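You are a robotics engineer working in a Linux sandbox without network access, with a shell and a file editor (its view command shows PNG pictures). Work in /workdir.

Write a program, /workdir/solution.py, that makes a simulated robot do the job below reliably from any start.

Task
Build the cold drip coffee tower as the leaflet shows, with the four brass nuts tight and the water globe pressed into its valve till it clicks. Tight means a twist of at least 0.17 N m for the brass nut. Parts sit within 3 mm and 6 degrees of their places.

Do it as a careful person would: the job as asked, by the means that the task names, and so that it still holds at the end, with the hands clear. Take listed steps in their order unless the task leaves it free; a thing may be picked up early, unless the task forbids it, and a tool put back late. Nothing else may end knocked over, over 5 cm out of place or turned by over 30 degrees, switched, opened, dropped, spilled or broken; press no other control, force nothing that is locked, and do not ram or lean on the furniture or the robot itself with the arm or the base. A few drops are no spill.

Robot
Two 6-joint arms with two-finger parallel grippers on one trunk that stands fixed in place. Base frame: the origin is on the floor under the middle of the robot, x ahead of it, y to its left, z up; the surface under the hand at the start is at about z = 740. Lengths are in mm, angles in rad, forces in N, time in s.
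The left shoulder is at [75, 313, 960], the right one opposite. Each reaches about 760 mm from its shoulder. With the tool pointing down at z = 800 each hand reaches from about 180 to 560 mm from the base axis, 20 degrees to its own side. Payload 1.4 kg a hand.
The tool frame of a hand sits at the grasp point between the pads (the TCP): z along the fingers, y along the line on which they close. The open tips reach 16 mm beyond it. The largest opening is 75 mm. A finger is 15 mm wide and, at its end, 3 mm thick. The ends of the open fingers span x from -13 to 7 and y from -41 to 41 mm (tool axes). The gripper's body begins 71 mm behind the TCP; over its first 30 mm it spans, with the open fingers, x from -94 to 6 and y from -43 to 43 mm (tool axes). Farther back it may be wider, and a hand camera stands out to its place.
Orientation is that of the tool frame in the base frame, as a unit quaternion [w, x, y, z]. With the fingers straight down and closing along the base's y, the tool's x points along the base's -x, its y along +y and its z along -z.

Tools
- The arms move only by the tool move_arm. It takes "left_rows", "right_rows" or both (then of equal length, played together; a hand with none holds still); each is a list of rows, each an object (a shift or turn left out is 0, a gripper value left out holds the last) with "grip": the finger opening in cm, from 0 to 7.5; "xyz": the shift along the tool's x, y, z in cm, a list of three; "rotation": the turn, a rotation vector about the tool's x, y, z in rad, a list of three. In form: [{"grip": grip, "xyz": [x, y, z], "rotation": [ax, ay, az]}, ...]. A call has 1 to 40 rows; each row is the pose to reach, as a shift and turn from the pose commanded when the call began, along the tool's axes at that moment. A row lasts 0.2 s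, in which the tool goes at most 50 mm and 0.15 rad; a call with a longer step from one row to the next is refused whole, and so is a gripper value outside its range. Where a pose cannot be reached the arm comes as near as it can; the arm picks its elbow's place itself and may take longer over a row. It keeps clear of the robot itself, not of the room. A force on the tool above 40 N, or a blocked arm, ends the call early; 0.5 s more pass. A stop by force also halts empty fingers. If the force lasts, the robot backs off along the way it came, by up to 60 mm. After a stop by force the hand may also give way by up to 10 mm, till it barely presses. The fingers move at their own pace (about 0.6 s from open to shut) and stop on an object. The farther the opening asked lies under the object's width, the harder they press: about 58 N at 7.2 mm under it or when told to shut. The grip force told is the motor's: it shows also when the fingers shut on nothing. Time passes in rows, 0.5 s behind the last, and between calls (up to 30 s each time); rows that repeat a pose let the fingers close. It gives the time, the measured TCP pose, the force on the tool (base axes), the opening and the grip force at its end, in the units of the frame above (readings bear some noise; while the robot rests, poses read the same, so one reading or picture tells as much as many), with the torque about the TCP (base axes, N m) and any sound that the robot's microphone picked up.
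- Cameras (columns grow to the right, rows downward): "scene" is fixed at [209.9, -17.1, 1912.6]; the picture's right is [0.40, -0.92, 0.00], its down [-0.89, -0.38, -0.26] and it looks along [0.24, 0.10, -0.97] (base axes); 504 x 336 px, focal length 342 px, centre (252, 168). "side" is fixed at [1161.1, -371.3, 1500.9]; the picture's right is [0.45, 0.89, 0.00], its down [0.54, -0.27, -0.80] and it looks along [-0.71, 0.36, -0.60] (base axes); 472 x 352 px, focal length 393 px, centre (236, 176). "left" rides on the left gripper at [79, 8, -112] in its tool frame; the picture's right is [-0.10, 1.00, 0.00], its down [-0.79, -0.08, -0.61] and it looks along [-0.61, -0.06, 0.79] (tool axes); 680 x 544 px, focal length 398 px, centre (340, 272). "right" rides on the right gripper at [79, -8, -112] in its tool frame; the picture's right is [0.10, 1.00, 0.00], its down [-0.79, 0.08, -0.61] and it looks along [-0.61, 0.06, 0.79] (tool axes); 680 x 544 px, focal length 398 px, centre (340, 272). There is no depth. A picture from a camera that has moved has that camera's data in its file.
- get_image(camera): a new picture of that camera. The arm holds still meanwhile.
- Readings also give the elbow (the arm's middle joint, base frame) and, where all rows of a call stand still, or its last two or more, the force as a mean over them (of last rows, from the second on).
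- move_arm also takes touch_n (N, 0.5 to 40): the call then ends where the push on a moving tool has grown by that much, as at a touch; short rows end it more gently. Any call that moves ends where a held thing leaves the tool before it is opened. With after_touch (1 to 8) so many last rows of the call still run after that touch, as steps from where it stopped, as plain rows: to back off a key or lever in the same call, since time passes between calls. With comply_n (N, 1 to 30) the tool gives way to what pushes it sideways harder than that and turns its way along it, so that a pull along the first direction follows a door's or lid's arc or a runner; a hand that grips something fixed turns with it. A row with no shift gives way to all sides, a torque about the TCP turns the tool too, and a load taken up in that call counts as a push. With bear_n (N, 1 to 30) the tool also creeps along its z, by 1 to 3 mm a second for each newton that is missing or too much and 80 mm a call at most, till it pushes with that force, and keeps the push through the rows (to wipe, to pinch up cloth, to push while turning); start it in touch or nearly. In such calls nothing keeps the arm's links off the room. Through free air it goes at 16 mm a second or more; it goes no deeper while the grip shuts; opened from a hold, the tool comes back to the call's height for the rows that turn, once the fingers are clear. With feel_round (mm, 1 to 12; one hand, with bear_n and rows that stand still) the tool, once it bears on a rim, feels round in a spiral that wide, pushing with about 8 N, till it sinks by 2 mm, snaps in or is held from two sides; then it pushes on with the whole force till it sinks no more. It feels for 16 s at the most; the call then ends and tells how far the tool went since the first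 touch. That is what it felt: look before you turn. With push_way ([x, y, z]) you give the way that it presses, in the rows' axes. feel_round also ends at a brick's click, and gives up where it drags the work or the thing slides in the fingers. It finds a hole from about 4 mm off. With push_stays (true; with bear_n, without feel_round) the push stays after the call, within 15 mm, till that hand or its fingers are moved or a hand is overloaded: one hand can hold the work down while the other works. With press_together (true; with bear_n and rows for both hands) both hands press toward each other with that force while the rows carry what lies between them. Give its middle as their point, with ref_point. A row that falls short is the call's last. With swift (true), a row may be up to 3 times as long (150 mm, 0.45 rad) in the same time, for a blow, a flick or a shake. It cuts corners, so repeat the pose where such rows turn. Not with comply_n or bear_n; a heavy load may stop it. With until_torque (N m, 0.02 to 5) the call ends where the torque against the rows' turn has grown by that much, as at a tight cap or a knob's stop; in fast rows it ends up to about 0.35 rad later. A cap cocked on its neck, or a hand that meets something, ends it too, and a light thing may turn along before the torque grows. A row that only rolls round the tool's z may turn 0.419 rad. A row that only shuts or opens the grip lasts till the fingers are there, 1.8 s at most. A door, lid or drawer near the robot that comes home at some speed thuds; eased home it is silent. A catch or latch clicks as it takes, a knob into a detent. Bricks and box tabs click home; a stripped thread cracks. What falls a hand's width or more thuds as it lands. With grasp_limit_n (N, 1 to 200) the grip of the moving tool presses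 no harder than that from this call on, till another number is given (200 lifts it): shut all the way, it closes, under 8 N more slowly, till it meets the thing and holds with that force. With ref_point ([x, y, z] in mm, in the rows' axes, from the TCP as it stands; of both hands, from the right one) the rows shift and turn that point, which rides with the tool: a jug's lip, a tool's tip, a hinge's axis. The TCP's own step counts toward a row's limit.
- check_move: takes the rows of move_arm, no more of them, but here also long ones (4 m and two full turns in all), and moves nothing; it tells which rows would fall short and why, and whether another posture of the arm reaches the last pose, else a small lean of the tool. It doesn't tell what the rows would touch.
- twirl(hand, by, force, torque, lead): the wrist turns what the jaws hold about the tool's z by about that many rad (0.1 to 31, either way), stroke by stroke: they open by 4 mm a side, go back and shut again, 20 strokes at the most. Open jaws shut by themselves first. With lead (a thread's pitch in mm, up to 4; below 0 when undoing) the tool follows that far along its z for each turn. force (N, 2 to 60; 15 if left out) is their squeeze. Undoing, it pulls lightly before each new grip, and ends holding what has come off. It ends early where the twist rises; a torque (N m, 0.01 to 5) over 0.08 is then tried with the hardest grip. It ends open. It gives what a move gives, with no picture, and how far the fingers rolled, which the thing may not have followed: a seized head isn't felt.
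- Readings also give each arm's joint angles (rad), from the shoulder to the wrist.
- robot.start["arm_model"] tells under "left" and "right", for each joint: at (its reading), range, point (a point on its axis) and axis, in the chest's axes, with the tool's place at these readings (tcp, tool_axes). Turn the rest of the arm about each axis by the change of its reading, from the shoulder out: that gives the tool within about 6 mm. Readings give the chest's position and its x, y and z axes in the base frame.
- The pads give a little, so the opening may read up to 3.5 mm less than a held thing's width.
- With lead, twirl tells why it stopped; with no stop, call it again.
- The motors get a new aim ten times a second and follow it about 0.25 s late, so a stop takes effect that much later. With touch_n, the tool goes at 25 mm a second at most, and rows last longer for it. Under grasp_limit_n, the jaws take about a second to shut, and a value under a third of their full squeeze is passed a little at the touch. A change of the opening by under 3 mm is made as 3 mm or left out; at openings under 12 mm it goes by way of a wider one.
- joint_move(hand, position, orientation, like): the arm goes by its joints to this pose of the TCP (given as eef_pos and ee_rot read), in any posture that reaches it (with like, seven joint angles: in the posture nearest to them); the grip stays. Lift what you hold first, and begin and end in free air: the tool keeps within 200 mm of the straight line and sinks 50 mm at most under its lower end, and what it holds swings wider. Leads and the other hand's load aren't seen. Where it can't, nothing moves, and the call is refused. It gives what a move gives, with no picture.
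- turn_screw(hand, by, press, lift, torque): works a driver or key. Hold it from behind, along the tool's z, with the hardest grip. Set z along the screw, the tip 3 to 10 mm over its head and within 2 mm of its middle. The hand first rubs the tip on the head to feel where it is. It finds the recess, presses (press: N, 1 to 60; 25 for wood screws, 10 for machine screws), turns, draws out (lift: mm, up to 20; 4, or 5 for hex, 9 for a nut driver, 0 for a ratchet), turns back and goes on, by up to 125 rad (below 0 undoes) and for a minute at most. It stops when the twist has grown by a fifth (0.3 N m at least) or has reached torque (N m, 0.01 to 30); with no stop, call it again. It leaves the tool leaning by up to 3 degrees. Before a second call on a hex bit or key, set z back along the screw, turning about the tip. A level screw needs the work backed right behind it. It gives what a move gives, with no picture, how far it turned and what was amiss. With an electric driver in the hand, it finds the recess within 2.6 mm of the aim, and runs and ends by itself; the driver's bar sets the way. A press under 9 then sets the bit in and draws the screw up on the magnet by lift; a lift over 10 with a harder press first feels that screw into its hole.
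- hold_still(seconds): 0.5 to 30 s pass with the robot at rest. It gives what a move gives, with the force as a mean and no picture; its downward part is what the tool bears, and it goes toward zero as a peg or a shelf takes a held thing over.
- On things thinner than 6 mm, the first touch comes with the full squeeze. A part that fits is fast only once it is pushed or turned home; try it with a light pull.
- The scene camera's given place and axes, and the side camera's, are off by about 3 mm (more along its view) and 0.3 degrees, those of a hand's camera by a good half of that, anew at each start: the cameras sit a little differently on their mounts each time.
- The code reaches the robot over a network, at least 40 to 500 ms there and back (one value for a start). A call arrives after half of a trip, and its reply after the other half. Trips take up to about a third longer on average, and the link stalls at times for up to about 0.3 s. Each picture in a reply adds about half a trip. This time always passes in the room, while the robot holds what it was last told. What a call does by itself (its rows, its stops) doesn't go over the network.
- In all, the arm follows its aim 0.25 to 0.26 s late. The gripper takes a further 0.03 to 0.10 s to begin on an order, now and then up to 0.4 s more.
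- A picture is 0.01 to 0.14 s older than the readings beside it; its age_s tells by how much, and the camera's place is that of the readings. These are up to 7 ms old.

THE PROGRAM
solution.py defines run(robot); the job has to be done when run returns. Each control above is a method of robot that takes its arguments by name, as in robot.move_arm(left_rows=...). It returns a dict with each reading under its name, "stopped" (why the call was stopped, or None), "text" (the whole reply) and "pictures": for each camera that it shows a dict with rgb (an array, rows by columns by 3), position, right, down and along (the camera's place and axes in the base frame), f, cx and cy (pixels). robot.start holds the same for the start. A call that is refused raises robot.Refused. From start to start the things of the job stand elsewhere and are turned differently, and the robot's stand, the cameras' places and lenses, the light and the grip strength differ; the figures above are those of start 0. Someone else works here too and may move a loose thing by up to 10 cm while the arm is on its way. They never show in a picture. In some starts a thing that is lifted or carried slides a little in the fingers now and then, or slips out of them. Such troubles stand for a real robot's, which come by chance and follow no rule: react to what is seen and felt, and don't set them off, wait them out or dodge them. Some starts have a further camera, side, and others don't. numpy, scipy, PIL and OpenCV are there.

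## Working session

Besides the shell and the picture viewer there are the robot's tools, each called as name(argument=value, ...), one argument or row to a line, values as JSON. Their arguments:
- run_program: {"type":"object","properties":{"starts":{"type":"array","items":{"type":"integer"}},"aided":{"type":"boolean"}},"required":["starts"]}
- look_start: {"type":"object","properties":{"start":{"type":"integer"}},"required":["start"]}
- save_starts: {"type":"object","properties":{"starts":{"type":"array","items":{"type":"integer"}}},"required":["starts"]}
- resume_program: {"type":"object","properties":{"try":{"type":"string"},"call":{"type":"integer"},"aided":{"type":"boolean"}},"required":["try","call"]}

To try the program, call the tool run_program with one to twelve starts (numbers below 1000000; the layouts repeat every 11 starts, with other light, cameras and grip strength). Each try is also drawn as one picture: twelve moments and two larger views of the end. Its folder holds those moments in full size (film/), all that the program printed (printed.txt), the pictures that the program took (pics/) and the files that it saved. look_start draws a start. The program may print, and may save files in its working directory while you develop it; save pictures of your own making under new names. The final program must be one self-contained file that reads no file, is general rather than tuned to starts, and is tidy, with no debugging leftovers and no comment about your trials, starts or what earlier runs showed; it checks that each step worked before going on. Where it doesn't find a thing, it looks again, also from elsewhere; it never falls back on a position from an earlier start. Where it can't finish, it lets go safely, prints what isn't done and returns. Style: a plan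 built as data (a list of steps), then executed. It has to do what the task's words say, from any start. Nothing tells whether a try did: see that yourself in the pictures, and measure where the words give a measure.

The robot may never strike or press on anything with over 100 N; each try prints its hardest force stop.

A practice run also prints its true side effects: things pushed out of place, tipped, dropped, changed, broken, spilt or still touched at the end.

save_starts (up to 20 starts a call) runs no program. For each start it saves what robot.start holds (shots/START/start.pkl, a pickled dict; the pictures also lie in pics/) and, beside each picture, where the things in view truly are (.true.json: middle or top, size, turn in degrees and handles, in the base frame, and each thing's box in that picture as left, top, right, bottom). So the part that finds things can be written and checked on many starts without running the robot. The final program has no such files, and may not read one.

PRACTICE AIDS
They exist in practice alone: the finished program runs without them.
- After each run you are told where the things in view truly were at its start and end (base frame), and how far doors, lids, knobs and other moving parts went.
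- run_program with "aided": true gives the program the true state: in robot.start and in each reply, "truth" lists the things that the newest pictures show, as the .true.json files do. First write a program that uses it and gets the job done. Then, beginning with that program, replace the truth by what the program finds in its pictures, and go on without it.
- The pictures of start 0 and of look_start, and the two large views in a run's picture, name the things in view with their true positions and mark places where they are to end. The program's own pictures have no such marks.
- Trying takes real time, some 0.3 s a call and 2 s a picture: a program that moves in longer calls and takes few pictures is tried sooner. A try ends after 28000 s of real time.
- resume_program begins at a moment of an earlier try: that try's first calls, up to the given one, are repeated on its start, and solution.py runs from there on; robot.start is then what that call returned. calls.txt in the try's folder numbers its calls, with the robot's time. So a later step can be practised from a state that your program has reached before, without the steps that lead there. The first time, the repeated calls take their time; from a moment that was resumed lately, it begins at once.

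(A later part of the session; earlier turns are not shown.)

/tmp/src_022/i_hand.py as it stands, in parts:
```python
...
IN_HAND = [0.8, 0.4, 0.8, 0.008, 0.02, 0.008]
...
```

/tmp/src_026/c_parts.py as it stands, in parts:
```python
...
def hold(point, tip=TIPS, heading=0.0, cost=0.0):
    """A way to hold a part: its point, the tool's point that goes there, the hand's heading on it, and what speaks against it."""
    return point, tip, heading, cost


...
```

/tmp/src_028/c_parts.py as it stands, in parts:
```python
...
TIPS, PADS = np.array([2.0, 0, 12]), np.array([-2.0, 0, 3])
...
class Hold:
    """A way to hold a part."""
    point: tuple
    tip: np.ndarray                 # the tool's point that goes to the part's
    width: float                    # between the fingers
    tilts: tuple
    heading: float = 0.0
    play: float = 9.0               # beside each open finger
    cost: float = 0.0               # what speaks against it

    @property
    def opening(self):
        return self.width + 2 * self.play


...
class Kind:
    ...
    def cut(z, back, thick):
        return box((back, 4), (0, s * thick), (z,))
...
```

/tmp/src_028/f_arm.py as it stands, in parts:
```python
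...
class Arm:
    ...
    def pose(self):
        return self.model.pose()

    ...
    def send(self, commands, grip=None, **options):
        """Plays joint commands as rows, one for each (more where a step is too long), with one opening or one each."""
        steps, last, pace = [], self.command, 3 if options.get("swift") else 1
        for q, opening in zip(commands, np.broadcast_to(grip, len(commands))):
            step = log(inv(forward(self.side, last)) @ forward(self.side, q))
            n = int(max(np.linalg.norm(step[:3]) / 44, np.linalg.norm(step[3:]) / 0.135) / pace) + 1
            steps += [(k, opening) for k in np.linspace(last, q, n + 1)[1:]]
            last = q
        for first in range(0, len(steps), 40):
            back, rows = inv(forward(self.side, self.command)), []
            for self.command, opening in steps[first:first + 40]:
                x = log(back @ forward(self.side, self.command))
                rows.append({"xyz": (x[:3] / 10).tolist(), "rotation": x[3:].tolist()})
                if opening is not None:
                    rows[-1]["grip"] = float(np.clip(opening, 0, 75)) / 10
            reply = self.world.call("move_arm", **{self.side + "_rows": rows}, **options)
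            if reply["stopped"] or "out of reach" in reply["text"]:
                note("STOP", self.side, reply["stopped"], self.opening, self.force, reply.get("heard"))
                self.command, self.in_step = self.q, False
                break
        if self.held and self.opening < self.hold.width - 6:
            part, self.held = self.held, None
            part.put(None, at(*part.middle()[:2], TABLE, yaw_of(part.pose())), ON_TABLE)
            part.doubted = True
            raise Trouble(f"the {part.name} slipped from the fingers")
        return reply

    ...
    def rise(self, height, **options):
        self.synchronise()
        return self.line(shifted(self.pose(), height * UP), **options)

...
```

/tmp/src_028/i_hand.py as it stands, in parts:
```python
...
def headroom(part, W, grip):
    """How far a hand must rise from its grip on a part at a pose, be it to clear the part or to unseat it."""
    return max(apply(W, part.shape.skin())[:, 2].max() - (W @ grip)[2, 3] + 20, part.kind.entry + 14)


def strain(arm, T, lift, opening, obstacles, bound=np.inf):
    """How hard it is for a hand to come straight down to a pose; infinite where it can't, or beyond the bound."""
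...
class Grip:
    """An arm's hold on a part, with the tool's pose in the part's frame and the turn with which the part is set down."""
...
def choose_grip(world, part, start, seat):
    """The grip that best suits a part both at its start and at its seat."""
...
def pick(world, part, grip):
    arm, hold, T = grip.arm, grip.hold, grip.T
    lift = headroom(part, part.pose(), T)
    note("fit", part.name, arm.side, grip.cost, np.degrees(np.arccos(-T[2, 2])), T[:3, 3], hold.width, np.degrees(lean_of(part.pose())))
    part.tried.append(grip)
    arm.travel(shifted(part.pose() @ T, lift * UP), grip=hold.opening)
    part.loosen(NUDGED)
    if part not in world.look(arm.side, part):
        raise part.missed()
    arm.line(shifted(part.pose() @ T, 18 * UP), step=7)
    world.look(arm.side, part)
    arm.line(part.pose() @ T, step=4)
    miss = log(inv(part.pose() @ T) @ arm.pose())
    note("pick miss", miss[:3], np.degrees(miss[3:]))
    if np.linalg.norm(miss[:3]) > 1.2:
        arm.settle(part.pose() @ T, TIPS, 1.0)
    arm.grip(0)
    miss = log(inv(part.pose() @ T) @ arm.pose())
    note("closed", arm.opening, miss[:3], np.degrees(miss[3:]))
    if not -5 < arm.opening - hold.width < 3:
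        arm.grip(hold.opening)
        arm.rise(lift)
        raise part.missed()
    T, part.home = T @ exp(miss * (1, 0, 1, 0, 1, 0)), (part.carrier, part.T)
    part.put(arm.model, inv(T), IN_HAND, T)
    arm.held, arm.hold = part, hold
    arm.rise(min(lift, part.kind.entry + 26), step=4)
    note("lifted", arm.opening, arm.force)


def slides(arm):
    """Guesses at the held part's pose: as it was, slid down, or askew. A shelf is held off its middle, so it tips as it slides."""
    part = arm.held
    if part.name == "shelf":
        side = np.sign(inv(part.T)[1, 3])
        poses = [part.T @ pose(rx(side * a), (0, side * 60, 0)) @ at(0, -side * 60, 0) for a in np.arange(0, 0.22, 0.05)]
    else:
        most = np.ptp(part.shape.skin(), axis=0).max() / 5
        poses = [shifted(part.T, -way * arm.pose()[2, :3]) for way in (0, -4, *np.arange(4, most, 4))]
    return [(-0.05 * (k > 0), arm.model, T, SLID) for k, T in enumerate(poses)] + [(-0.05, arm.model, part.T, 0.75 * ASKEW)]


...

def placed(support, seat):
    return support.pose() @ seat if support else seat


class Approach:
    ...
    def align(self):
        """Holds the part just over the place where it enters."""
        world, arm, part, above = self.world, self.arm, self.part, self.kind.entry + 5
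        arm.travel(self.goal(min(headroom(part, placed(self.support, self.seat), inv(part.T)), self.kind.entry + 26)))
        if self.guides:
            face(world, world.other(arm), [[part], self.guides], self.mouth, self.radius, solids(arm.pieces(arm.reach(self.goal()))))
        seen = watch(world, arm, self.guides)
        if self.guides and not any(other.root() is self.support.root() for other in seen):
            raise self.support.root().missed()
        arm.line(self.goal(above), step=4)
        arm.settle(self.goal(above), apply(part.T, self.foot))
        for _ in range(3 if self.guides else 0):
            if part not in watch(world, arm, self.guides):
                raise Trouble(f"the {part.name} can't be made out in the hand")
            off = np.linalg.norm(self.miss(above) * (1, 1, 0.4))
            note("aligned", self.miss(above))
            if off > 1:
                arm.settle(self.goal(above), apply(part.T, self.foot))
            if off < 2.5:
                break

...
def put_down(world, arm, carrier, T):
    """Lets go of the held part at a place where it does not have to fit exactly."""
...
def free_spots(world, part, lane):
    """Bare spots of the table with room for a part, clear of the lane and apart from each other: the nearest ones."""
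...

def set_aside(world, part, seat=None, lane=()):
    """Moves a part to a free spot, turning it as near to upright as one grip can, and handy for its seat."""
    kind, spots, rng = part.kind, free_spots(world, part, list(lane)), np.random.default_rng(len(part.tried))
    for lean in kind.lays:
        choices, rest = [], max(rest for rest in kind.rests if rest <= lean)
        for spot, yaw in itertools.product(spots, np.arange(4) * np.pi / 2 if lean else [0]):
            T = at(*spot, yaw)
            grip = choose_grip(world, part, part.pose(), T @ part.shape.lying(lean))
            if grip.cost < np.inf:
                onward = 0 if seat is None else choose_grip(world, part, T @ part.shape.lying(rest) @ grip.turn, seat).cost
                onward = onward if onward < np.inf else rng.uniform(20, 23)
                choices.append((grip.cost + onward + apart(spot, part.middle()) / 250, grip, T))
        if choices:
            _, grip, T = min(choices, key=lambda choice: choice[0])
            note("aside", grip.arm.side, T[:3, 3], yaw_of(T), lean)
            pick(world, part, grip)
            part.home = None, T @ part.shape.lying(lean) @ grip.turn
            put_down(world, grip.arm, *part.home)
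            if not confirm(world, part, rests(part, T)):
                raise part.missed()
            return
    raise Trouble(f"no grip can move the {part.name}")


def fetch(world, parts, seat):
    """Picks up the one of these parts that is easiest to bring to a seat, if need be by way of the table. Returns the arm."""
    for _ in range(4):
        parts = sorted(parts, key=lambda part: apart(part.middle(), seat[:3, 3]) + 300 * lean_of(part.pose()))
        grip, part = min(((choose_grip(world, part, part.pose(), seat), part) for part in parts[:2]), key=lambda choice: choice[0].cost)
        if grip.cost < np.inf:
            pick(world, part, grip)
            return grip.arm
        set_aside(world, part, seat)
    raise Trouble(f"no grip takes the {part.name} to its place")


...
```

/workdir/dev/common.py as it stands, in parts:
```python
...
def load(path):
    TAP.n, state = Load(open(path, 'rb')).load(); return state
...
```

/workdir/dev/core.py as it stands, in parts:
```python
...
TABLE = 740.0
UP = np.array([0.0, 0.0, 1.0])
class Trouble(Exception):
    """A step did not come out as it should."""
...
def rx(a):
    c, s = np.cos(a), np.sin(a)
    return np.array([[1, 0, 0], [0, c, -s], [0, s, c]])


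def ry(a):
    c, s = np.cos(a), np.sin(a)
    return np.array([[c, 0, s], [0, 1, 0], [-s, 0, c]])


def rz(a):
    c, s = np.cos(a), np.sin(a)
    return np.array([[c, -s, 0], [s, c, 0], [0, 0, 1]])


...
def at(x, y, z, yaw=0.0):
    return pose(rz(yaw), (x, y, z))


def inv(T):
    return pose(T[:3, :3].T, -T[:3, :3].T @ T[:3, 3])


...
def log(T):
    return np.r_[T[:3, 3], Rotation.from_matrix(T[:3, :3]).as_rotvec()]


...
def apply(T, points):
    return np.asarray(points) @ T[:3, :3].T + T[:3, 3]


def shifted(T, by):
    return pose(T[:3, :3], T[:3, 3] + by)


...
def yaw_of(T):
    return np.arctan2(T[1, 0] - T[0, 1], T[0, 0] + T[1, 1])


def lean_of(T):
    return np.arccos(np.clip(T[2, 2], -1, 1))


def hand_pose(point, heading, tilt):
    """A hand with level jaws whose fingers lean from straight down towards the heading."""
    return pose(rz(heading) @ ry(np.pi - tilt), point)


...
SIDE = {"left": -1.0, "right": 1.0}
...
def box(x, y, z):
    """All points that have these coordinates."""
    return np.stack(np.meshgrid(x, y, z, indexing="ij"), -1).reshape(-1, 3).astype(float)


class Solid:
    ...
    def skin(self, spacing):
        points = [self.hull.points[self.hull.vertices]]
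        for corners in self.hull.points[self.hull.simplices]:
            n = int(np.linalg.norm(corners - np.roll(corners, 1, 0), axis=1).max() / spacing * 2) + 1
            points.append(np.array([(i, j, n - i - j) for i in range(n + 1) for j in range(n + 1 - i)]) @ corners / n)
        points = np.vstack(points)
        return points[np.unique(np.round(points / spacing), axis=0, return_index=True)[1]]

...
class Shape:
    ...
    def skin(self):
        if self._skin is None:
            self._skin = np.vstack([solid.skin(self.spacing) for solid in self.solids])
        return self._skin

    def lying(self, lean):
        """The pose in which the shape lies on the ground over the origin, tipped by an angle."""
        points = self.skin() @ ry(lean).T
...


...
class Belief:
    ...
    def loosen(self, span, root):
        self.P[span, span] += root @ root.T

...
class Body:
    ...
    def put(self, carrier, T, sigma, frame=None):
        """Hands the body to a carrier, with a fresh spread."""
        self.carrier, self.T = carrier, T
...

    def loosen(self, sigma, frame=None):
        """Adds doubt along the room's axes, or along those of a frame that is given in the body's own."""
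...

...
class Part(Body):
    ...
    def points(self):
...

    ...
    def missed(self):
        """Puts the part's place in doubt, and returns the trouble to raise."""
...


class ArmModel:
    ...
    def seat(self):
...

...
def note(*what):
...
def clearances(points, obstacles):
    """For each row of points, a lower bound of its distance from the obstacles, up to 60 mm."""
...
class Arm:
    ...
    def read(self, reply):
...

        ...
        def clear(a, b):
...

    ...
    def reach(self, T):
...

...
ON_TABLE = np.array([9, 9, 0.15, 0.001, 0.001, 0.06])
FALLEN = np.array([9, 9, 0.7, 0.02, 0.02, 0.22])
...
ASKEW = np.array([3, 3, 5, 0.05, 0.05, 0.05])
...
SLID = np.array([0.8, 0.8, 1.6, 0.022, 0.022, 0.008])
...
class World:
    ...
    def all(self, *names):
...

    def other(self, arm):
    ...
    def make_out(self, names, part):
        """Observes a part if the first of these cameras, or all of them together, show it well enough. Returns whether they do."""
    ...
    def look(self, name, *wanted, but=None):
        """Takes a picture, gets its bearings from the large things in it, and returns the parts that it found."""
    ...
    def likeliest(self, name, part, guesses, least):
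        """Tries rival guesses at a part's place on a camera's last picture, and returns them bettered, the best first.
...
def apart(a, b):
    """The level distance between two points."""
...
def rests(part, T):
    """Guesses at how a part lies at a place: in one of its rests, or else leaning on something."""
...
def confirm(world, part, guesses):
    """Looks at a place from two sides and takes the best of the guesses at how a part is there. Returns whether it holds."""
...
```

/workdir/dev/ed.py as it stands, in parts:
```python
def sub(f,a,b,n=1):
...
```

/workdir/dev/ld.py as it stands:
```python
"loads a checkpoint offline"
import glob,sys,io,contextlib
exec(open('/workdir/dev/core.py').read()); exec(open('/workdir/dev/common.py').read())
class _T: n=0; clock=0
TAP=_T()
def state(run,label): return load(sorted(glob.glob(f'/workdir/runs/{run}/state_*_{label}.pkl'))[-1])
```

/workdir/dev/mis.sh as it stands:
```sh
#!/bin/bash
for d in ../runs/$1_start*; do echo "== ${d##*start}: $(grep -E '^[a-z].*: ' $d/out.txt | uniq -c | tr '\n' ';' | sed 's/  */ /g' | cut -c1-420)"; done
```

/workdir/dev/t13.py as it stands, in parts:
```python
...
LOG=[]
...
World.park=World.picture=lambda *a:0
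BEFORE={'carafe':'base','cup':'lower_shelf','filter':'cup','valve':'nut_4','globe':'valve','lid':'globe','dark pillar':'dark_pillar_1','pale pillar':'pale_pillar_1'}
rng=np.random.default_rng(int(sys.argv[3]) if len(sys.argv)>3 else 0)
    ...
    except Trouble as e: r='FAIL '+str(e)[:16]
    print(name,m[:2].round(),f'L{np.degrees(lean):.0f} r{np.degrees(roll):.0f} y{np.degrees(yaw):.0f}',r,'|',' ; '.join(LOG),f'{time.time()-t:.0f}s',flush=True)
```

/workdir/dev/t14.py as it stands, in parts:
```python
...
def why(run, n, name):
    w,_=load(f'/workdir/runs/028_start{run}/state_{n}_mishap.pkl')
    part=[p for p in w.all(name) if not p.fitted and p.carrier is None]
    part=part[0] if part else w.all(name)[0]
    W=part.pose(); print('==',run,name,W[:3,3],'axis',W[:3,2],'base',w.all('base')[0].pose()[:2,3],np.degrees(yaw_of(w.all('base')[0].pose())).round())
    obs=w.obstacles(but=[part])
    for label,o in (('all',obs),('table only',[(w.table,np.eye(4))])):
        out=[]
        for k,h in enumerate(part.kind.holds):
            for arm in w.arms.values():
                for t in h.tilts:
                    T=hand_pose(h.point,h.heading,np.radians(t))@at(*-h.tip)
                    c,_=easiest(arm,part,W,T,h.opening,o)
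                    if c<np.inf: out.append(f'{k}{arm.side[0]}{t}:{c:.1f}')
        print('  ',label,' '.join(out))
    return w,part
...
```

View /workdir/v/a.png

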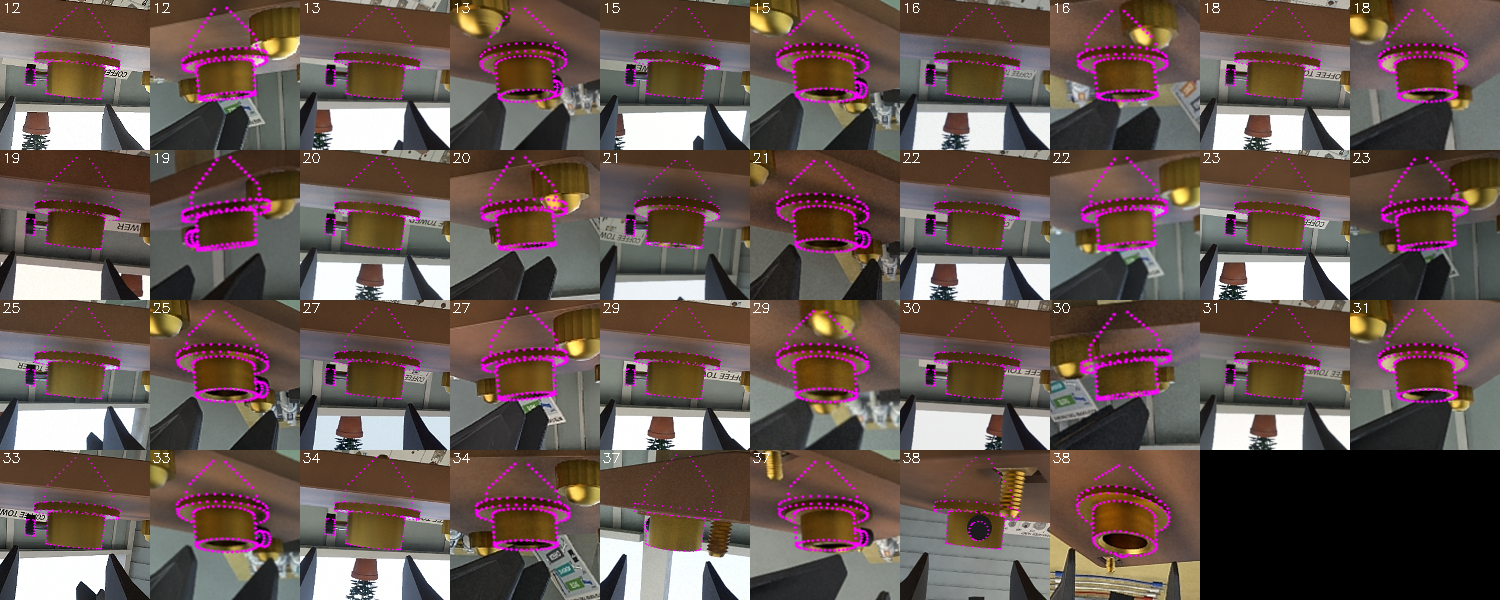

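```bash
cd /workdir/dev && python3 - <<'E'
from ed import *
sub('c_parts.py','''    cost: float = 0.0               # what speaks against it

''','''    cost: float = 0.0               # what speaks against it
    slack: float = 5.0              # how much less than the width the opening may read

''')
sub('f_arm.py','self.opening < self.hold.width - 6:','self.opening < self.hold.width - self.hold.slack - 1:')
sub('i_hand.py','if not -5 < arm.opening - hold.width < 3:','if not -hold.slack < arm.opening - hold.width < 3:')
cut('i_hand.py','def slides(arm):','def placed(','''def slides(arm, share):
    """Guesses at the held part's pose: as it was, slid down by up to a share of its size, or askew."""
    part = arm.held
    if part.name == "shelf":
        # A shelf is held off its middle, so it tips as it slides.
        side = np.sign(inv(part.T)[1, 3])
        poses = [part.T @ pose(rx(side * a), (0, side * 60, 0)) @ at(0, -side * 60, 0) for a in np.arange(0, 1.1 * share, 0.05)]
    else:
        most = share * np.ptp(part.shape.skin(), axis=0).max()
        poses = [shifted(part.T, -way * arm.pose()[2, :3]) for way in (0, -4, *np.arange(4, most, 4))]
    return [(-0.05 * (k > 0), arm.model, T, SLID) for k, T in enumerate(poses)] + [(-0.05, arm.model, part.T, 0.75 * ASKEW)]


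def watch(world, arm, guides):
    """Looks at the held part with its own hand's camera and, if parts guide it, with the other's too. Returns what is seen."""
    part, cameras = arm.held, [arm.side] + [world.other(arm).side] * bool(guides)
    seen = [found for camera in cameras for found in world.look(camera, *guides)]
    part.loosen(0.3 * IN_HAND, inv(part.T))
    for share in (0.2, 0.5):
        guesses, scores = slides(arm, share), world.scores(cameras, part)
        for camera in cameras:
            guesses = [(*guess[:3], SLID) for guess in world.likeliest(camera, part, guesses, 0)[:5]]
        score, *guess = guesses[0]
        if score > max(sum(scores) + 0.05 * len(cameras), part.kind.least * len(cameras) * (0.75 + share / 2)):
            change = log(inv(part.T) @ guess[1])  # dbg
            note("SLID", part.name, share, np.round(scores, 2), score, change[:3], np.degrees(change[3:]), arm.opening)
            part.put(*guess)
        if world.make_out(cameras, part):
            return seen + [part]
    return seen


''')
sub('i_hand.py','''            if part not in watch(world, arm, self.guides):
                raise''','''            if part not in watch(world, arm, self.guides):
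                arm.rise(25, step=4)
                raise''')
cut('i_hand.py','def set_aside(','def fetch(','''def snatch(world, part):
    """The easiest grip on a fallen part from any side at all, with the jaws far apart."""
    W, obstacles, best = part.pose(), world.obstacles(), Grip()
    sides = box(np.arange(24) * np.pi / 12, (0.1, 0.35, 0.6, 0.85), (52, 75))
    for point, arm in itertools.product({hold.point for hold in part.kind.holds}, world.arms.values()):
        for heading, tilt, opening in sides:
            T = hand_pose(apply(W, point), heading, tilt) @ at(*-TIPS)
            T = shifted(T, max(TABLE + 7 - apply(W, point)[2], 0) * UP)
            cost = 3 * abs(T[:3, 1] @ W[:3, 2]) + 0.5 * sum(np.allclose(old.T, inv(W) @ T, 0.2, 0.2) for old in part.tried)
            cost += strain(arm, T, headroom(part, W, inv(W) @ T), opening, obstacles, best.cost - cost)
            if cost < best.cost:
                best = Grip(cost, arm, Hold(point, TIPS, opening - 8, (), play=4, slack=opening - 12), inv(W) @ T, np.eye(4))
    return best


def layings(world, part, spots):
    """Lists of ways to move a part to a spot, the most upright first: a grip, the pose for letting go, and the pose of rest."""
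    kind, start = part.kind, part.pose()
    for lean in kind.lays:
        lay, rest = part.shape.lying(lean), part.shape.lying(max(rest for rest in kind.rests if rest <= lean))
        places = [at(*spot, yaw) for spot in spots for yaw in np.arange(4 if lean else 1) * np.pi / 2]
        grips = [choose_grip(world, part, start, T @ lay) for T in places]
        yield [(grip, T @ lay @ grip.turn, T @ rest @ grip.turn) for grip, T in zip(grips, places) if grip.cost < np.inf]
    grip, obstacles = snatch(world, part), world.obstacles(but=[part])
    ends = [at(*spot, yaw) @ shifted(start, -np.r_[part.middle()[:2], TABLE]) for spot in spots for yaw in np.arange(16) * np.pi / 8]
    yield [(grip, W, W) for W in ends if grip.arm and strain(grip.arm, W @ grip.T, 45, 75, obstacles) < np.inf]


def set_aside(world, part, seat=None, lane=()):
    """Moves a part to a free spot, turning it as near to upright as one grip can, and handy for its seat."""
    rng = np.random.default_rng(len(part.tried))

    def cost(way):
        grip, _, rest = way
        onward = 0 if seat is None else choose_grip(world, part, rest, seat).cost
        if onward == np.inf:
            onward = rng.uniform(20, 23) + min(choose_grip(world, part, rest, rest).cost, 10)
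        return grip.cost + onward + apart(rest[:3, 3], part.middle()) / 250

    ways = next(filter(None, layings(world, part, free_spots(world, part, list(lane)))), None)
    if not ways:
        raise Trouble(f"no grip can move the {part.name}")
    grip, lay, rest = min(ways, key=cost)
    note("aside", grip.arm.side, lay[:3, 3], np.arctan2(lay[1, 2], lay[0, 2]), lean_of(lay), grip.hold.tilts == ())
    pick(world, part, grip)
    part.home = None, lay
    put_down(world, grip.arm, *part.home)
    middle = apply(rest, (part.shape.skin().min(0) + part.shape.skin().max(0)) / 2)
    if not confirm(world, part, [(0, None, rest, FALLEN)] + rests(part, at(*middle[:2], TABLE))):
        raise part.missed()


''')
E
python3 build.py 2>&1 | tail -2; cat build.py
```

```text
#!/usr/bin/env python3
"build.py [tail.py]: src/*.py -> dev/core.py ; solution.py = core + dev tail, or the final file"
import glob,sys,re
src=''.join(open(f).read() for f in sorted(glob.glob('/workdir/src/*.py')))
open('/workdir/dev/core.py','w').write(src)
clean=re.sub(r'\n# dbg\{.*?# \}dbg\n','\n',src,flags=re.S)
clean=''.join(l for l in clean.splitlines(True) if not re.match(r'\s*(note|report|keep|mishap)\(',l) and not l.rstrip().endswith('# dbg'))
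clean=re.sub(r'\n{4,}','\n\n\n',clean).rstrip()+'\n'
compile(clean,'final','exec');open('/workdir/dev/final.py','w').write(clean)
if len(sys.argv)>1:
    open('/workdir/solution.py','w').write(clean if sys.argv[1]=='final' else src.rstrip()+'\n\n\n'+''.join(open(f).read() for f in sys.argv[1:]))
```

```bash
cd /workdir/dev && python3 - <<'E'
from ed import *
cut('i_hand.py','def layings(','def fetch(','''def layings(world, part, spots):
    """Lists of ways to move a part to a spot, the most upright first: a grip, a place, and the poses for letting go and of rest."""
    kind, start = part.kind, part.pose()
    for lean in kind.lays:
        lay, rest = part.shape.lying(lean), part.shape.lying(max(rest for rest in kind.rests if rest <= lean))
        places = [at(*spot, yaw) for spot in spots for yaw in np.arange(4 if lean else 1) * np.pi / 2]
        grips = [choose_grip(world, part, start, T @ lay) for T in places]
        yield [(grip, T, T @ lay @ grip.turn, T @ rest @ grip.turn) for grip, T in zip(grips, places) if grip.arm]
    grip, obstacles = snatch(world, part), world.obstacles(but=[part])
    lay = inv(at(*part.middle()[:2], TABLE, np.arctan2(start[1, 2], start[0, 2]))) @ start
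    places = [at(*spot, yaw) for spot in spots for yaw in np.arange(16) * np.pi / 8]
    yield [(grip, T, T @ lay, T @ lay) for T in places if grip.arm and strain(grip.arm, T @ lay @ grip.T, 45, 75, obstacles) < np.inf]


def set_aside(world, part, seat=None, lane=()):
    """Moves a part to a free spot, turning it as near to upright as one grip can, and handy for its seat."""
    rng = np.random.default_rng(len(part.tried))

    def cost(way):
        grip, T, _, rest = way
        onward = 0 if seat is None else choose_grip(world, part, rest, seat).cost
        if onward == np.inf:
            onward = rng.uniform(20, 23) + min(choose_grip(world, part, rest, rest).cost, 10)
        return grip.cost + onward + apart(T[:3, 3], part.middle()) / 250

    ways = next(filter(None, layings(world, part, free_spots(world, part, list(lane)))), None)
    if not ways:
        raise Trouble(f"no grip can move the {part.name}")
    grip, T, lay, _ = min(ways, key=cost)
    note("aside", grip.arm.side, T[:3, 3], yaw_of(T), lean_of(lay), "snatch" * (grip.hold.tilts == ()))
    pick(world, part, grip)
    part.home = None, lay
    put_down(world, grip.arm, *part.home)
    if not confirm(world, part, rests(part, T)):
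        raise part.missed()


''')
E
python3 build.py; cat > t16.py <<'E'
exec(open('t13.py').read().split("BEFORE=")[0])
def note(*a):
    if a[0]=='aside': LOG.append(f'aside {a[1][0]} {a[2][:2].round()} y{np.degrees(a[3]):.0f} lay{np.degrees(a[4]):.0f} {a[5]}')
def put_down(w,arm,c,T):
    L=lean_of(T);rest=max(r for r in P.kind.rests if r<=L+.05);yaw=np.arctan2(T[1,2],T[0,2]) if L>1e-3 else 0
    roll=yaw_of(pose(ry(-L)@rz(-yaw)@T[:3,:3],0));P.put(None,at(*apply(T,P.shape.skin()).mean(0)[:2],TABLE,yaw)@P.shape.lying(rest)@at(0,0,0,roll),ON_TABLE)
for run,n,name in ((36,582,'valve'),(39,594,'valve'),(42,848,'valve'),(47,751,'valve'),(44,366,'cup'),(41,423,'cup'),(37,565,'cup'),(41,558,'pale pillar'),(43,556,'pale pillar'),(45,578,'pale pillar'),(46,716,'filter'))[int(sys.argv[1])::2]:
    w,_=load(f'/workdir/runs/028_start{run}/state_{n}_mishap.pkl')
    for a in w.arms.values(): s=SIDE[a.side];a.model.q=a.reach(hand_pose((215,-s*500,1020),-s*.9,.35));a.opening=30
    part=[p for p in w.all(name) if not p.fitted and p.carrier is None][0]
    B=w.all('base')[0].pose();seat=B@{'valve':at(0,0,278,np.pi/2),'cup':at(0,0,156),'filter':at(0,0,160),'pale pillar':at(-70,-45,156)}[name]
    LOG.clear();t=time.time();m=part.middle()
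    try: fetch(w,[part],seat);r='OK'
    except Trouble as e: r='FAIL '+str(e)[:16]
    print(run,name,m[:2].round(),r,'|',' ; '.join(LOG),f'{time.time()-t:.0f}s',flush=True)
E
export OMP_NUM_THREADS=1 OPENBLAS_NUM_THREADS=1; (python3 t16.py 0 & python3 t16.py 1; wait)
```

```text
36 valve [560. -46.] FAIL no grip can move |  3s
39 valve [ 589. -108.] OK | aside r [554. -90.] y0 lay48 snatch ; r t75 w67.0 c2.1 ; r t72 w46 c2.8 12s
42 valve [ 596. -176.] OK | aside r [ 554. -180.] y-23 lay47 snatch ; r t53 w67.0 c2.2 ; r t72 w34 c9.7 15s
47 valve [ 526. -120.] OK | aside r [ 354. -270.] y-67 lay47 snatch ; r t17 w67.0 c1.8 ; r t80 w34 c6.6 8s
41 cup [698.  18.] FAIL no grip can move |  6s
44 cup [481. -91.] FAIL no grip can move |  11s
41 pale pillar [509. 168.] OK | aside l [436. 530.] y-23 lay104 snatch ; l t139 w44.0 c0.5 ; l t80 w20 c3.2 4s
37 cup [645. -25.] OK | aside r [542. 130.] y90 lay90 snatch ; r t132 w67.0 c3.0 ; l t58 w55 c1.1 10s
45 pale pillar [370. 101.] FAIL no grip can move |  21s
43 pale pillar [546.  66.] OK | aside l [544. 220.] y-113 lay90 snatch ; l t131 w44.0 c2.8 ; l t80 w20 c2.3 24s
46 filter [ 569. -151.] FAIL no grip can move |  2s
```

```bash
cd /workdir/dev && cat > t17.py <<'E'
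exec(open('ld.py').read())
ims=[]
for run,n,name in ((36,582,'valve'),(44,366,'cup'),(45,578,'pale pillar'),(46,716,'filter')):
    w,_=load(f'/workdir/runs/028_start{run}/state_{n}_mishap.pkl')
    part=[p for p in w.all(name) if not p.fitted and p.carrier is None][0]
    g=snatch(w,part);print(run,g.cost,'gap',clearances(part.points()[None],w.obstacles(but=[part,w.table])))
    im=np.full((500,500,3),255,np.uint8);c=part.middle()
    for p in w.parts:
        for s in p.shape.solids:
            P=apply(p.pose(),s.hull.points);u=np.c_[250-(P[:,1]-c[1]),250-(P[:,0]-c[0])].astype(np.int32)
            cv2.polylines(im,[cv2.convexHull(u)],True,(0,0,255) if p is part else (0,0,0))
    ims.append(im[50:450,50:450])
cv2.imwrite('/workdir/v/a.png',np.hstack(ims))
E
python3 t17.py
```

```text
36 inf gap [23.79]
44 inf gap [-0.88]
45 inf gap [4.61]
46 inf gap [6.26]
```

View /workdir/v/a.png

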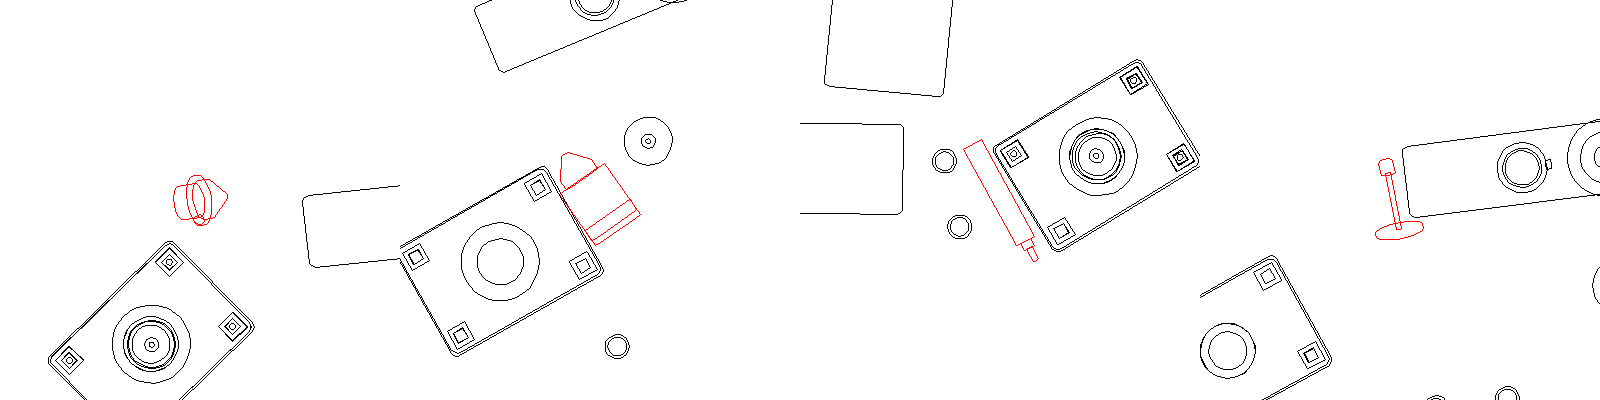

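```bash
cd /workdir/dev && for x in 023_start5 023_start7 024_start3 025_start20 026_start24 026_start26 026_start34; do echo "== $x"; grep -E "^\[|slipped from" ../runs/$x/out.txt | grep -v "raise\|run_path" | grep -B3 -A3 "slipped from" | grep -v MISHAP | sed 's/  */ /g' | cut -c1-120; done | head -90; grep -h SLID ../runs/02[56]_start*/out.txt | sed 's/np.float64//g; s/\([0-9]\.[0-9][0-9]\)[0-9]*/\1/g; s/  */ /g' | cut -c1-130 | head -40
```

```text
== 023_start5
[60 t124] closed 22.8 [ 0.06 0.05 -0.42] [-0.08 0.03 0.07]
[61 t126] lifted 22.8 [-0.9 -0.7 -3.2]
[62 t130] STOP right stopped in row 17 (right hand): the held thing left the tool; the commanded pose is now the measure
base: the nut slipped from the fingers
[70 t135] guess nut [ 440. -325. 740.]
[72 t141] drag left 0.51 30.0 [ 81.3 -49.69 35.19] [465.42 3.66] -94.14
== 023_start7
[51 t122] closed 22.8 [-1.54 -0.82 -1.57] [-0.06 0.06 0.08]
[52 t124] lifted 22.8 [-0.6 0.3 -3. ]
[53 t128] STOP right stopped in row 14 (right hand): the held thing left the tool; the commanded pose is now the measure
base: the nut slipped from the fingers
[61 t136] guess nut [ 372.5 -122.5 740. ]
[63 t144] aside left 0.3 [362. 440. 740.] 16.0
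--
[610 t1370] guess base [431.24 5.03 739.53]
[613 t1384] STOP left stopped in row 13 (left hand): the held thing left the tool; the commanded pose is now the measure
upper shelf: the shelf slipped from the fingers
[622 t1396] guess shelf [407.5 405. 740. ]
[626 t1405] guess shelf [422.5 405. 740. ]
== 024_start3
[33 t82] pick miss [0.71 0.01 0.17] [-0.24 0.2 -0.09]
[34 t84] closed 22.2 [ 0.38 -0.27 0.28] [-0.06 0.11 -0.14]
[35 t85] STOP left stopped in row 6 (left hand): the held thing left the tool; the commanded pose is now the measured on
base: the nut slipped from the fingers
[49 t108] confirm nut [353.3 7.04 748.26] 0.0 [1.52, 1.16, 0.84, 0.79]
[49 t108] aside right [ 346. -130. 740.] 0.0 0 0
== 025_start20
[558 t1196] pick miss [-0.83 0.72 -1.88] [-0.14 0.08 0.06]
[560 t1200] closed 22.7 [-0.77 0.77 0.37] [-0.21 0.02 0.12]
[561 t1202] STOP right stopped in row 6 (right hand): the held thing left the tool; the commanded pose is now the measur
nut 1: the nut slipped from the fingers
[576 t1231] confirm nut [340.84 114.72 748.27] 0.0 [1.46, 0.98, 0.8, 0.8]
[576 t1231] fit nut right 0.0 44.0 [-5.97 -3.45 17.72]
== 026_start24
[408 t939] closed 12.6 [-0.57 -0.28 0.56] [ 0.01 0.14 -0.01]
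[409 t944] lifted 12.6 [ 0.3 -0.4 -4. ]
[410 t946] STOP right stopped in row 7 (right hand): the held thing left the tool; the commanded pose is now the measure
filter: the filter slipped from the fingers
[423 t973] confirm filter [ 437.5 -155. 778. ] 0.0 [-0.0]
[427 t981] confirm filter [740. 537.5 778. ] 0.0 [-0.0]
== 026_start26
[481 t1118] pick miss [-0.44 -0.39 0.29] [-0.07 0.32 0.07]
[482 t1119] closed 22.2 [-0.63 -0.72 0.2 ] [-0.1 0.27 0.12]
[483 t1121] STOP right stopped in row 6 (right hand): the held thing left the tool; the commanded pose is now the measur
nut 1: the nut slipped from the fingers
[500 t1158] confirm nut [ 469.86 -149.14 748.25] 0.0 [1.63, 1.09, 0.93, 0.89]
[500 t1158] fit nut right 0.0 51.0 [-6.99 -4.03 16.81]
--
[841 t2181] closed 45.1 [-0.44 -0.8 0.33] [ 0.08 -0.23 0.09]
[842 t2184] lifted 45.1 [-0.3 -0.9 -4.8]
[844 t2194] STOP right stopped in row 7 (right hand): the held thing left the tool; the commanded pose is now the measur
valve: the valve slipped from the fingers
[856 t2215] confirm valve [ 563.44 -176.01 737. ] 0.0 [0.0, -0.0, -0.25]
== 026_start34
[332 t762] pick miss [-1.1 -1.24 -0.23] [ 0.01 -0.27 0.1 ]
[336 t772] closed 40.7 [-1.28 0.27 -0.16] [ 0.13 -0.24 -0.1 ]
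[337 t774] STOP left stopped in row 8 (left hand): the held thing left the tool; the commanded pose is now the measured 
lower shelf: the shelf slipped from the fingers
[350 t803] confirm shelf [559.6 382.7 745.97] 0.01 [1.65, 1.33]
[350 t803] fit shelf left 0.0 30.0 [-4.27 40. 18.39]
--
[778 t1885] closed 22.5 [0.51 0.92 0.14] [ 0.01 -0.04 0.07]
[779 t1887] lifted 22.5 [-0.6 0.7 -4.2]
[781 t1895] STOP left stopped in row 6 (left hand): the held thing left the tool; the commanded pose is now the measured
nut 3: the nut slipped from the fingers
[793 t1916] confirm nut [415.98 184.62 748.27] 180.0 [1.39, 0.98, 0.82, 0.42]
[793 t1916] fit nut left 0.0 37.0 [-2.81 4.87 18.49]
[1042 t2520] SLID right globe 0.39 [-0.94 0.03 0.55] [ 0.36 -0.82 -0.05] 50.9
[498 t1042] SLID right shelf 0.67 [-0.68 -0.15 -6.21] [-5.14 -0.16 0.18] 40.5
[501 t1047] SLID right shelf 0.66 [-0.42 0.31 -4.95] [-5.25 -0.2 0.17] 40.5
[506 t1057] SLID right shelf 0.64 [-0.97 0.12 -7.02] [-6.32 -0.16 -0.09] 40.5
[552 t1167] SLID right nut 0.45 [-0.21 -0.13 -0.34] [-0.34 0.36 0. ] 22.4
[720 t1854] SLID left nut 0.54 [ 0.11 -0.15 0.42] [-0.04 0.79 0. ] 22.8
[906 t2404] SLID right globe 0.42 [-0. 0.63 1.8 ] [-1.91 -1.26 0.02] 50.9
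[361 t822] SLID right filter 0.74 [-0.42 -0.21 -4.78] [ 0.35 0.16 -0. ] 12.2
[210 t479] SLID carafe [(0.51), (0.69)] 1.33 [ 0.14 -0.37 1.16] [ 0.82 0.87 -0.02] 45.1
[971 t2258] SLID globe [(0.50), (0.45)] 1.16 [0.77 1.46 1.38] [-2.71 0.9 -0.1 ] 50.8
[518 t1208] SLID nut [(0.53), (0.72)] 1.4 [-0.66 -0.82 -0.07] [-0.05 -0.31 0. ] 22.3
[369 t832] SLID filter [(0.80), (0.50)] 1.43 [ 0.21 -0.54 1.5 ] [0.55 0.73 0.02] 12.5
[747 t1854] SLID nut [(0.50), (0.36)] 1.03 [-2.03 -1.73 0.57] [ 0.28 -0.6 0.01] 22.4
[297 t683] SLID dark pillar [(0.63), (0.63)] 1.44 [-0.5 0.28 0.6 ] [-0.49 -0.87 -0.39] 19.1
[252 t616] SLID dark pillar [(0.69), (0.52)] 1.37 [-0.56 -0.26 1.55] [-0.06 0.39 -0.26] 18.9
[449 t1088] SLID filter [(0.74), (0.62)] 1.47 [ 0.33 -0.26 0.48] [-0.5 1.03 0.01] 12.7
[878 t2255] SLID nut [(0.45), (0.40)] 1.02 [ 1.67 -2.36 0.83] [-0.35 -0.15 -0.04] 22.4
[959 t2503] SLID valve [(0.69), (0.63)] 1.45 [ 0.22 -0.31 -0.24] [ 0.29 1.3 -0. ] 45.4
[428 t848] SLID filter [(0.71), (0.45)] 1.29 [-0.03 -0.91 1.18] [-0.31 1.59 0.02] 12.6
[253 t608] SLID dark pillar [(0.44), (0.39)] 1.39 [ -0.43 0.43 -11.91] [-0.6 -0.9 0.2] 19.2
[348 t731] SLID filter [(0.77), (0.53)] 1.49 [-1.2 -0.15 2.86] [ 1.05 0.73 -0. ] 12.5
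[524 t1106] SLID nut [(0.52), (0.53)] 1.16 [-1.96 -1.19 1.79] [ 0.57 -0.22 -0. ] 22.4
[287 t658] SLID dark pillar [(0.53), (0.37)] 1.42 [ 0.56 0.49 -1.69] [-0.32 -0.36 0.35] 19.1
[398 t918] SLID cup [(0.72), (0.41)] 1.27 [0.25 0.65 0.86] [-0.82 -1.51 0. ] 52.7
[483 t1109] SLID pale pillar [(0.57), (0.54)] 1.57 [ 1.87 -0.05 -6.74] [-0.16 -1.79 -0.09] 18.9
[668 t1605] SLID nut [(0.63), (0.19)] 1.06 [ 0.09 -2.32 4.41] [0.24 0.87 0.06] 22.7
[674 t1616] SLID nut [(0.66), (0.43)] 1.37 [ 0.15 -1.3 2.7 ] [-0.22 -0.09 0. ] 22.7
[694 t1652] SLID nut [(0.63), (0.23)] 1.32 [-0.57 2.4 -1.63] [-1.28 -0.17 -0. ] 22.7
[916 t2289] SLID nut [(0.54), (0.50)] 1.23 [-1.86 -0.83 -0.24] [ 0.49 -1.11 -0. ] 22.7
[1079 t2724] SLID lid [(0.59), (0.56)] 1.27 [ 0.03 -0.38 0. ] [-0.88 -1.54 -0.03] 14.7
```

```bash
cd /workdir/dev && for x in 026_start24 026_start31 025_start14 025_start17; do echo "== $x"; grep -E "^\[|^[a-z].*: " ../runs/$x/out.txt | grep -B4 -A2 "STOP.*force\|STOP.*N" | grep -v "left the tool\|None" | sed 's/  */ /g' | cut -c1-200 | head -16; done; bash mis.sh 025; bash mis.sh 026
```

```text
== 026_start24
[191 t433] slip 11.3 10.9 [-1.62 1.9 2.7 ] [430.59 1.17] -60.87
[194 t437] base at [434.03 9.08 740. ] -60.47
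[195 t437] fit carafe right 0.0 23.0 [-2.47 -1.42 85.83]
[201 t456] pick miss [-0.98 -0.78 1.19] [-0.02 0.23 -0.07]
[204 t462] closed 45.4 [-0.21 -0.72 -2.33] [ 0.14 -0.13 -0.08]
[206 t466] lifted 45.4 [ 0.8 0.1 -3.4]
== 026_start31
[165 t328] slip 6.12 10.9 [-0.96 0.39 2.72] [474.83 -23.25] -91.4
[167 t330] slip 6.81 10.9 [-1.32 0.32 2.81] [467.54 -23.22] -85.03
[169 t332] slip 7.57 10.9 [-1.04 0.44 2.77] [458.83 -22.18] -78.2
[171 t335] slip 8.0 10.9 [-1.19 0.52 2.77] [448.55 -19.91] -71.77
[173 t337] slip 10.02 10.9 [-0.81 0.67 2.7 ] [440.6 -18.15] -67.6
[175 t338] slip 14.0 10.9 [-0.85 0.65 2.73] [440.57 -18.14] -67.61
[177 t339] slip 14.0 10.9 [-0.84 0.65 2.72] [440.51 -18.09] -67.56
[179 t340] slip 14.0 10.9 [-1.08 0.66 2.86] [440.58 -18.06] -67.57
[183 t345] base at [441. -17.22 739.96] -67.53
[184 t345] drag right 0.34 30.0 [-81.3 -49.69 35.19] [410.07 -3.5 ] -62.91
[194 t372] pinch 10.9 [-0.61 -1.27 0.82]
[196 t374] slip 7.67 10.9 [-2.11 -0.16 1.39] [435.37 -17.05] -66.05
[198 t376] slip 9.47 10.9 [-2.06 -0.27 1.44] [427.92 -14.64] -65.2
[200 t377] slip 13.17 10.9 [-1.9 -0.15 1.37] [427.57 -14.85] -65.03
[202 t379] slip 14.0 10.9 [-1.88 -0.08 1.34] [427.56 -14.86] -64.99
[204 t380] slip 14.0 10.9 [-2.04 -0.17 1.45] [427.51 -14.82] -65.0
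== 025_start14
[562 t1169] MISHAP
[575 t1194] aligned [2.55 0.86 6.84]
[580 t1202] aligned [2.15 0.7 6.61]
[585 t1210] aligned [3.35 1.52 5.81]
[589 t1224] gap [11.26 5.36 21.49] 0 [1.8 1.5 2.1]
[590 t1227] gap [ 7.45 0.95 23.01] 0 [-0.7 -0.6 1. ]
[591 t1231] gap [ 7.08 1.14 22.54] 0 [-0.6 -0.7 0.2]
[592 t1235] gap [ 6.55 1.21 22.54] end [ 0.5 -1. 0.7]
[595 t1236] not home? [-3.42 -5.01 12.99]
nut 1: the nut does not go home
[601 t1239] MISHAP
[614 t1266] aligned [-10.57 -8.19 -15.15]
[619 t1275] aligned [-10.01 -6.05 -13.85]
== 025_start17
== 12: 
== 13:  1 base: the base is not where it should be; 1 upper shelf: the shelf can't be made out in the hand; 1 nut 2: the nut is not where it should be;
== 14:  3 nut 1: the nut does not go home; 2 nut 1: the base is not where it should be; 3 nut 1: the nut does not go home;
== 15: 
== 16:  1 base: the base is not where it should be; 1 nut 1: the nut is not where it should be; 1 lid: the lid can't be made out in the hand;
== 17:  1 carafe: the carafe is not where it should be; 7 carafe: the carafe is nowhere to be seen;
== 18: 
== 19:  1 base: the nut is not where it should be; 1 base: the base is not where it should be; 1 nut 1: a nut does not get tight;
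== 20:  1 carafe: the carafe is not where it should be; 1 nut 1: the nut slipped from the fingers; 1 nut 1: the nut is not where it should be;
== 21:  1 lid: the lid can't be made out in the hand;
== 22: 
== 23: 
== 24:  1 filter: the filter slipped from the fingers; 7 filter: the filter is nowhere to be seen;
== 25: 
== 26:  1 nut 1: the nut slipped from the fingers; 1 valve: the valve slipped from the fingers; 7 valve: the valve is nowhere to be seen;
== 27: 
== 28:  8 dark pillar 2: no clear way for the left arm;
== 29: 
== 30: 
== 31: 
== 32: 
== 33: 
== 34:  1 dark pillar 3: the dark pillar does not go home; 1 lower shelf: the shelf slipped from the fingers; 1 nut 2: the nut does not go home; 1 nut 3: the nut slipped from the fingers; 1 nut 4: the nut is not where it should be;
== 35:  1 carafe: the base is not where it should be; 8 dark pillar 4: no clear way for the left arm;
```

```bash
cd /workdir/dev && python3 - <<'E'
import pickle,glob,numpy as np
for d in sorted(glob.glob('/workdir/runs/02[568]_start*')):
    L=pickle.load(open(d+'/log.pkl','rb'))
    for n,name,k,r in L:
        s=r.get('stopped')
        if s and 'left the tool' not in s: print(d[-11:],n,name,round(r['clock']),s[:200])
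E
tail -5 ../runs/026_start3[12]/out.txt | cut -c1-150; grep -c "" ../runs/026_start31/calls.txt; grep -i "force" ../runs/026_start{24,31}/calls.txt | head; ls ../runs/026_start31 | grep -v state
```

```text
025_start14 587 move_arm 1216 stopped in row 10 (right hand): the arm was blocked (hand on something outside); the commanded pose is now the measured one
025_start14 588 move_arm 1220 stopped in row 13 (right hand): the arm was blocked; the commanded pose is now the measured one
025_start14 589 move_arm 1224 stopped in row 13 (right hand): the arm was blocked (hand on something outside); the commanded pose is now the measured one
025_start14 590 move_arm 1227 stopped in row 13 (right hand): the arm was blocked; the commanded pose is now the measured one
025_start14 591 move_arm 1231 stopped in row 13 (right hand): the arm was blocked (hand on something outside); the commanded pose is now the measured one
025_start14 592 move_arm 1235 stopped in row 13 (right hand): the arm was blocked (hand on something outside); the commanded pose is now the measured one
025_start14 610 move_arm 1261 stopped in row 10 (right hand): the arm was blocked; the commanded pose is now the measured one
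025_start19 153 move_arm 367 stopped in row 7 (right hand): the arm was blocked; the commanded pose is now the measured one
026_start24 204 move_arm 462 stopped in row 2 (right hand): the force on the tool passed its limit at 40 N (the readings are from after the stop); the commanded pose is now the measured one
026_start30 165 move_arm 410 stopped in row 7 (right hand): the arm was blocked; the commanded pose is now the measured one
026_start30 167 move_arm 414 stopped in row 8 (right hand): the arm was blocked; the commanded pose is now the measured one
026_start30 169 move_arm 418 stopped in row 9 (right hand): the arm was blocked; the commanded pose is now the measured one
026_start31 588 move_arm 1172 stopped in row 3 (right hand): the force on the tool passed its limit at 40 N (the readings are from after the stop); the commanded pose is now the measured one
028_start40 583 move_arm 1291 stopped in row 34 (left hand): the force on the tool passed its limit at 40 N (the readings are from after the stop); the commanded pose is now the measured one
028_start41 149 move_arm 393 stopped in row 7 (right hand): the arm was blocked; the commanded pose is now the measured one
028_start41 151 move_arm 397 stopped in row 9 (right hand): the arm was blocked; the commanded pose is now the measured one
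028_start41 153 move_arm 401 stopped in row 9 (right hand): the arm was blocked; the commanded pose is now the measured one
028_start41 155 move_arm 405 stopped in row 9 (right hand): the arm was blocked; the commanded pose is now the measured one
028_start41 157 move_arm 410 stopped in row 9 (right hand): the arm was blocked; the commanded pose is now the measured one
028_start41 159 move_arm 414 stopped in row 9 (right hand): the arm was blocked; the commanded pose is now the measured one
028_start41 161 move_arm 418 stopped in row 9 (right hand): the arm was blocked; the commanded pose is now the measured one
028_start41 163 move_arm 422 stopped in row 7 (right hand): the arm was blocked; the commanded pose is now the measured one
028_start41 165 move_arm 425 stopped in row 8 (right hand): the arm was blocked; the commanded pose is now the measured one
028_start47 165 move_arm 424 stopped in row 7 (left hand): the arm was blocked; the commanded pose is now the measured one
028_start47 167 move_arm 427 stopped in row 8 (left hand): the arm was blocked; the commanded pose is now the measured one
028_start47 169 move_arm 430 stopped in row 9 (left hand): the arm was blocked; the commanded pose is now the measured one
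028_start47 171 move_arm 433 stopped in row 8 (left hand): the arm was blocked; the commanded pose is now the measured one
028_start47 173 move_arm 437 stopped in row 8 (left hand): the arm was blocked; the commanded pose is now the measured one
028_start47 175 move_arm 440 stopped in row 7 (left hand): the arm was blocked; the commanded pose is now the measured one
028_start47 177 move_arm 442 stopped in row 7 (left hand): the arm was blocked; the commanded pose is now the measured one
028_start47 212 move_arm 493 stopped in row 4 (left hand): the arm was blocked; the commanded pose is now the measured one
1005
calls.txt
film
film.png
log.pkl
out.txt
pics
printed.txt
shots.pkl
solution.pytail: option used in invalid context -- 5
```

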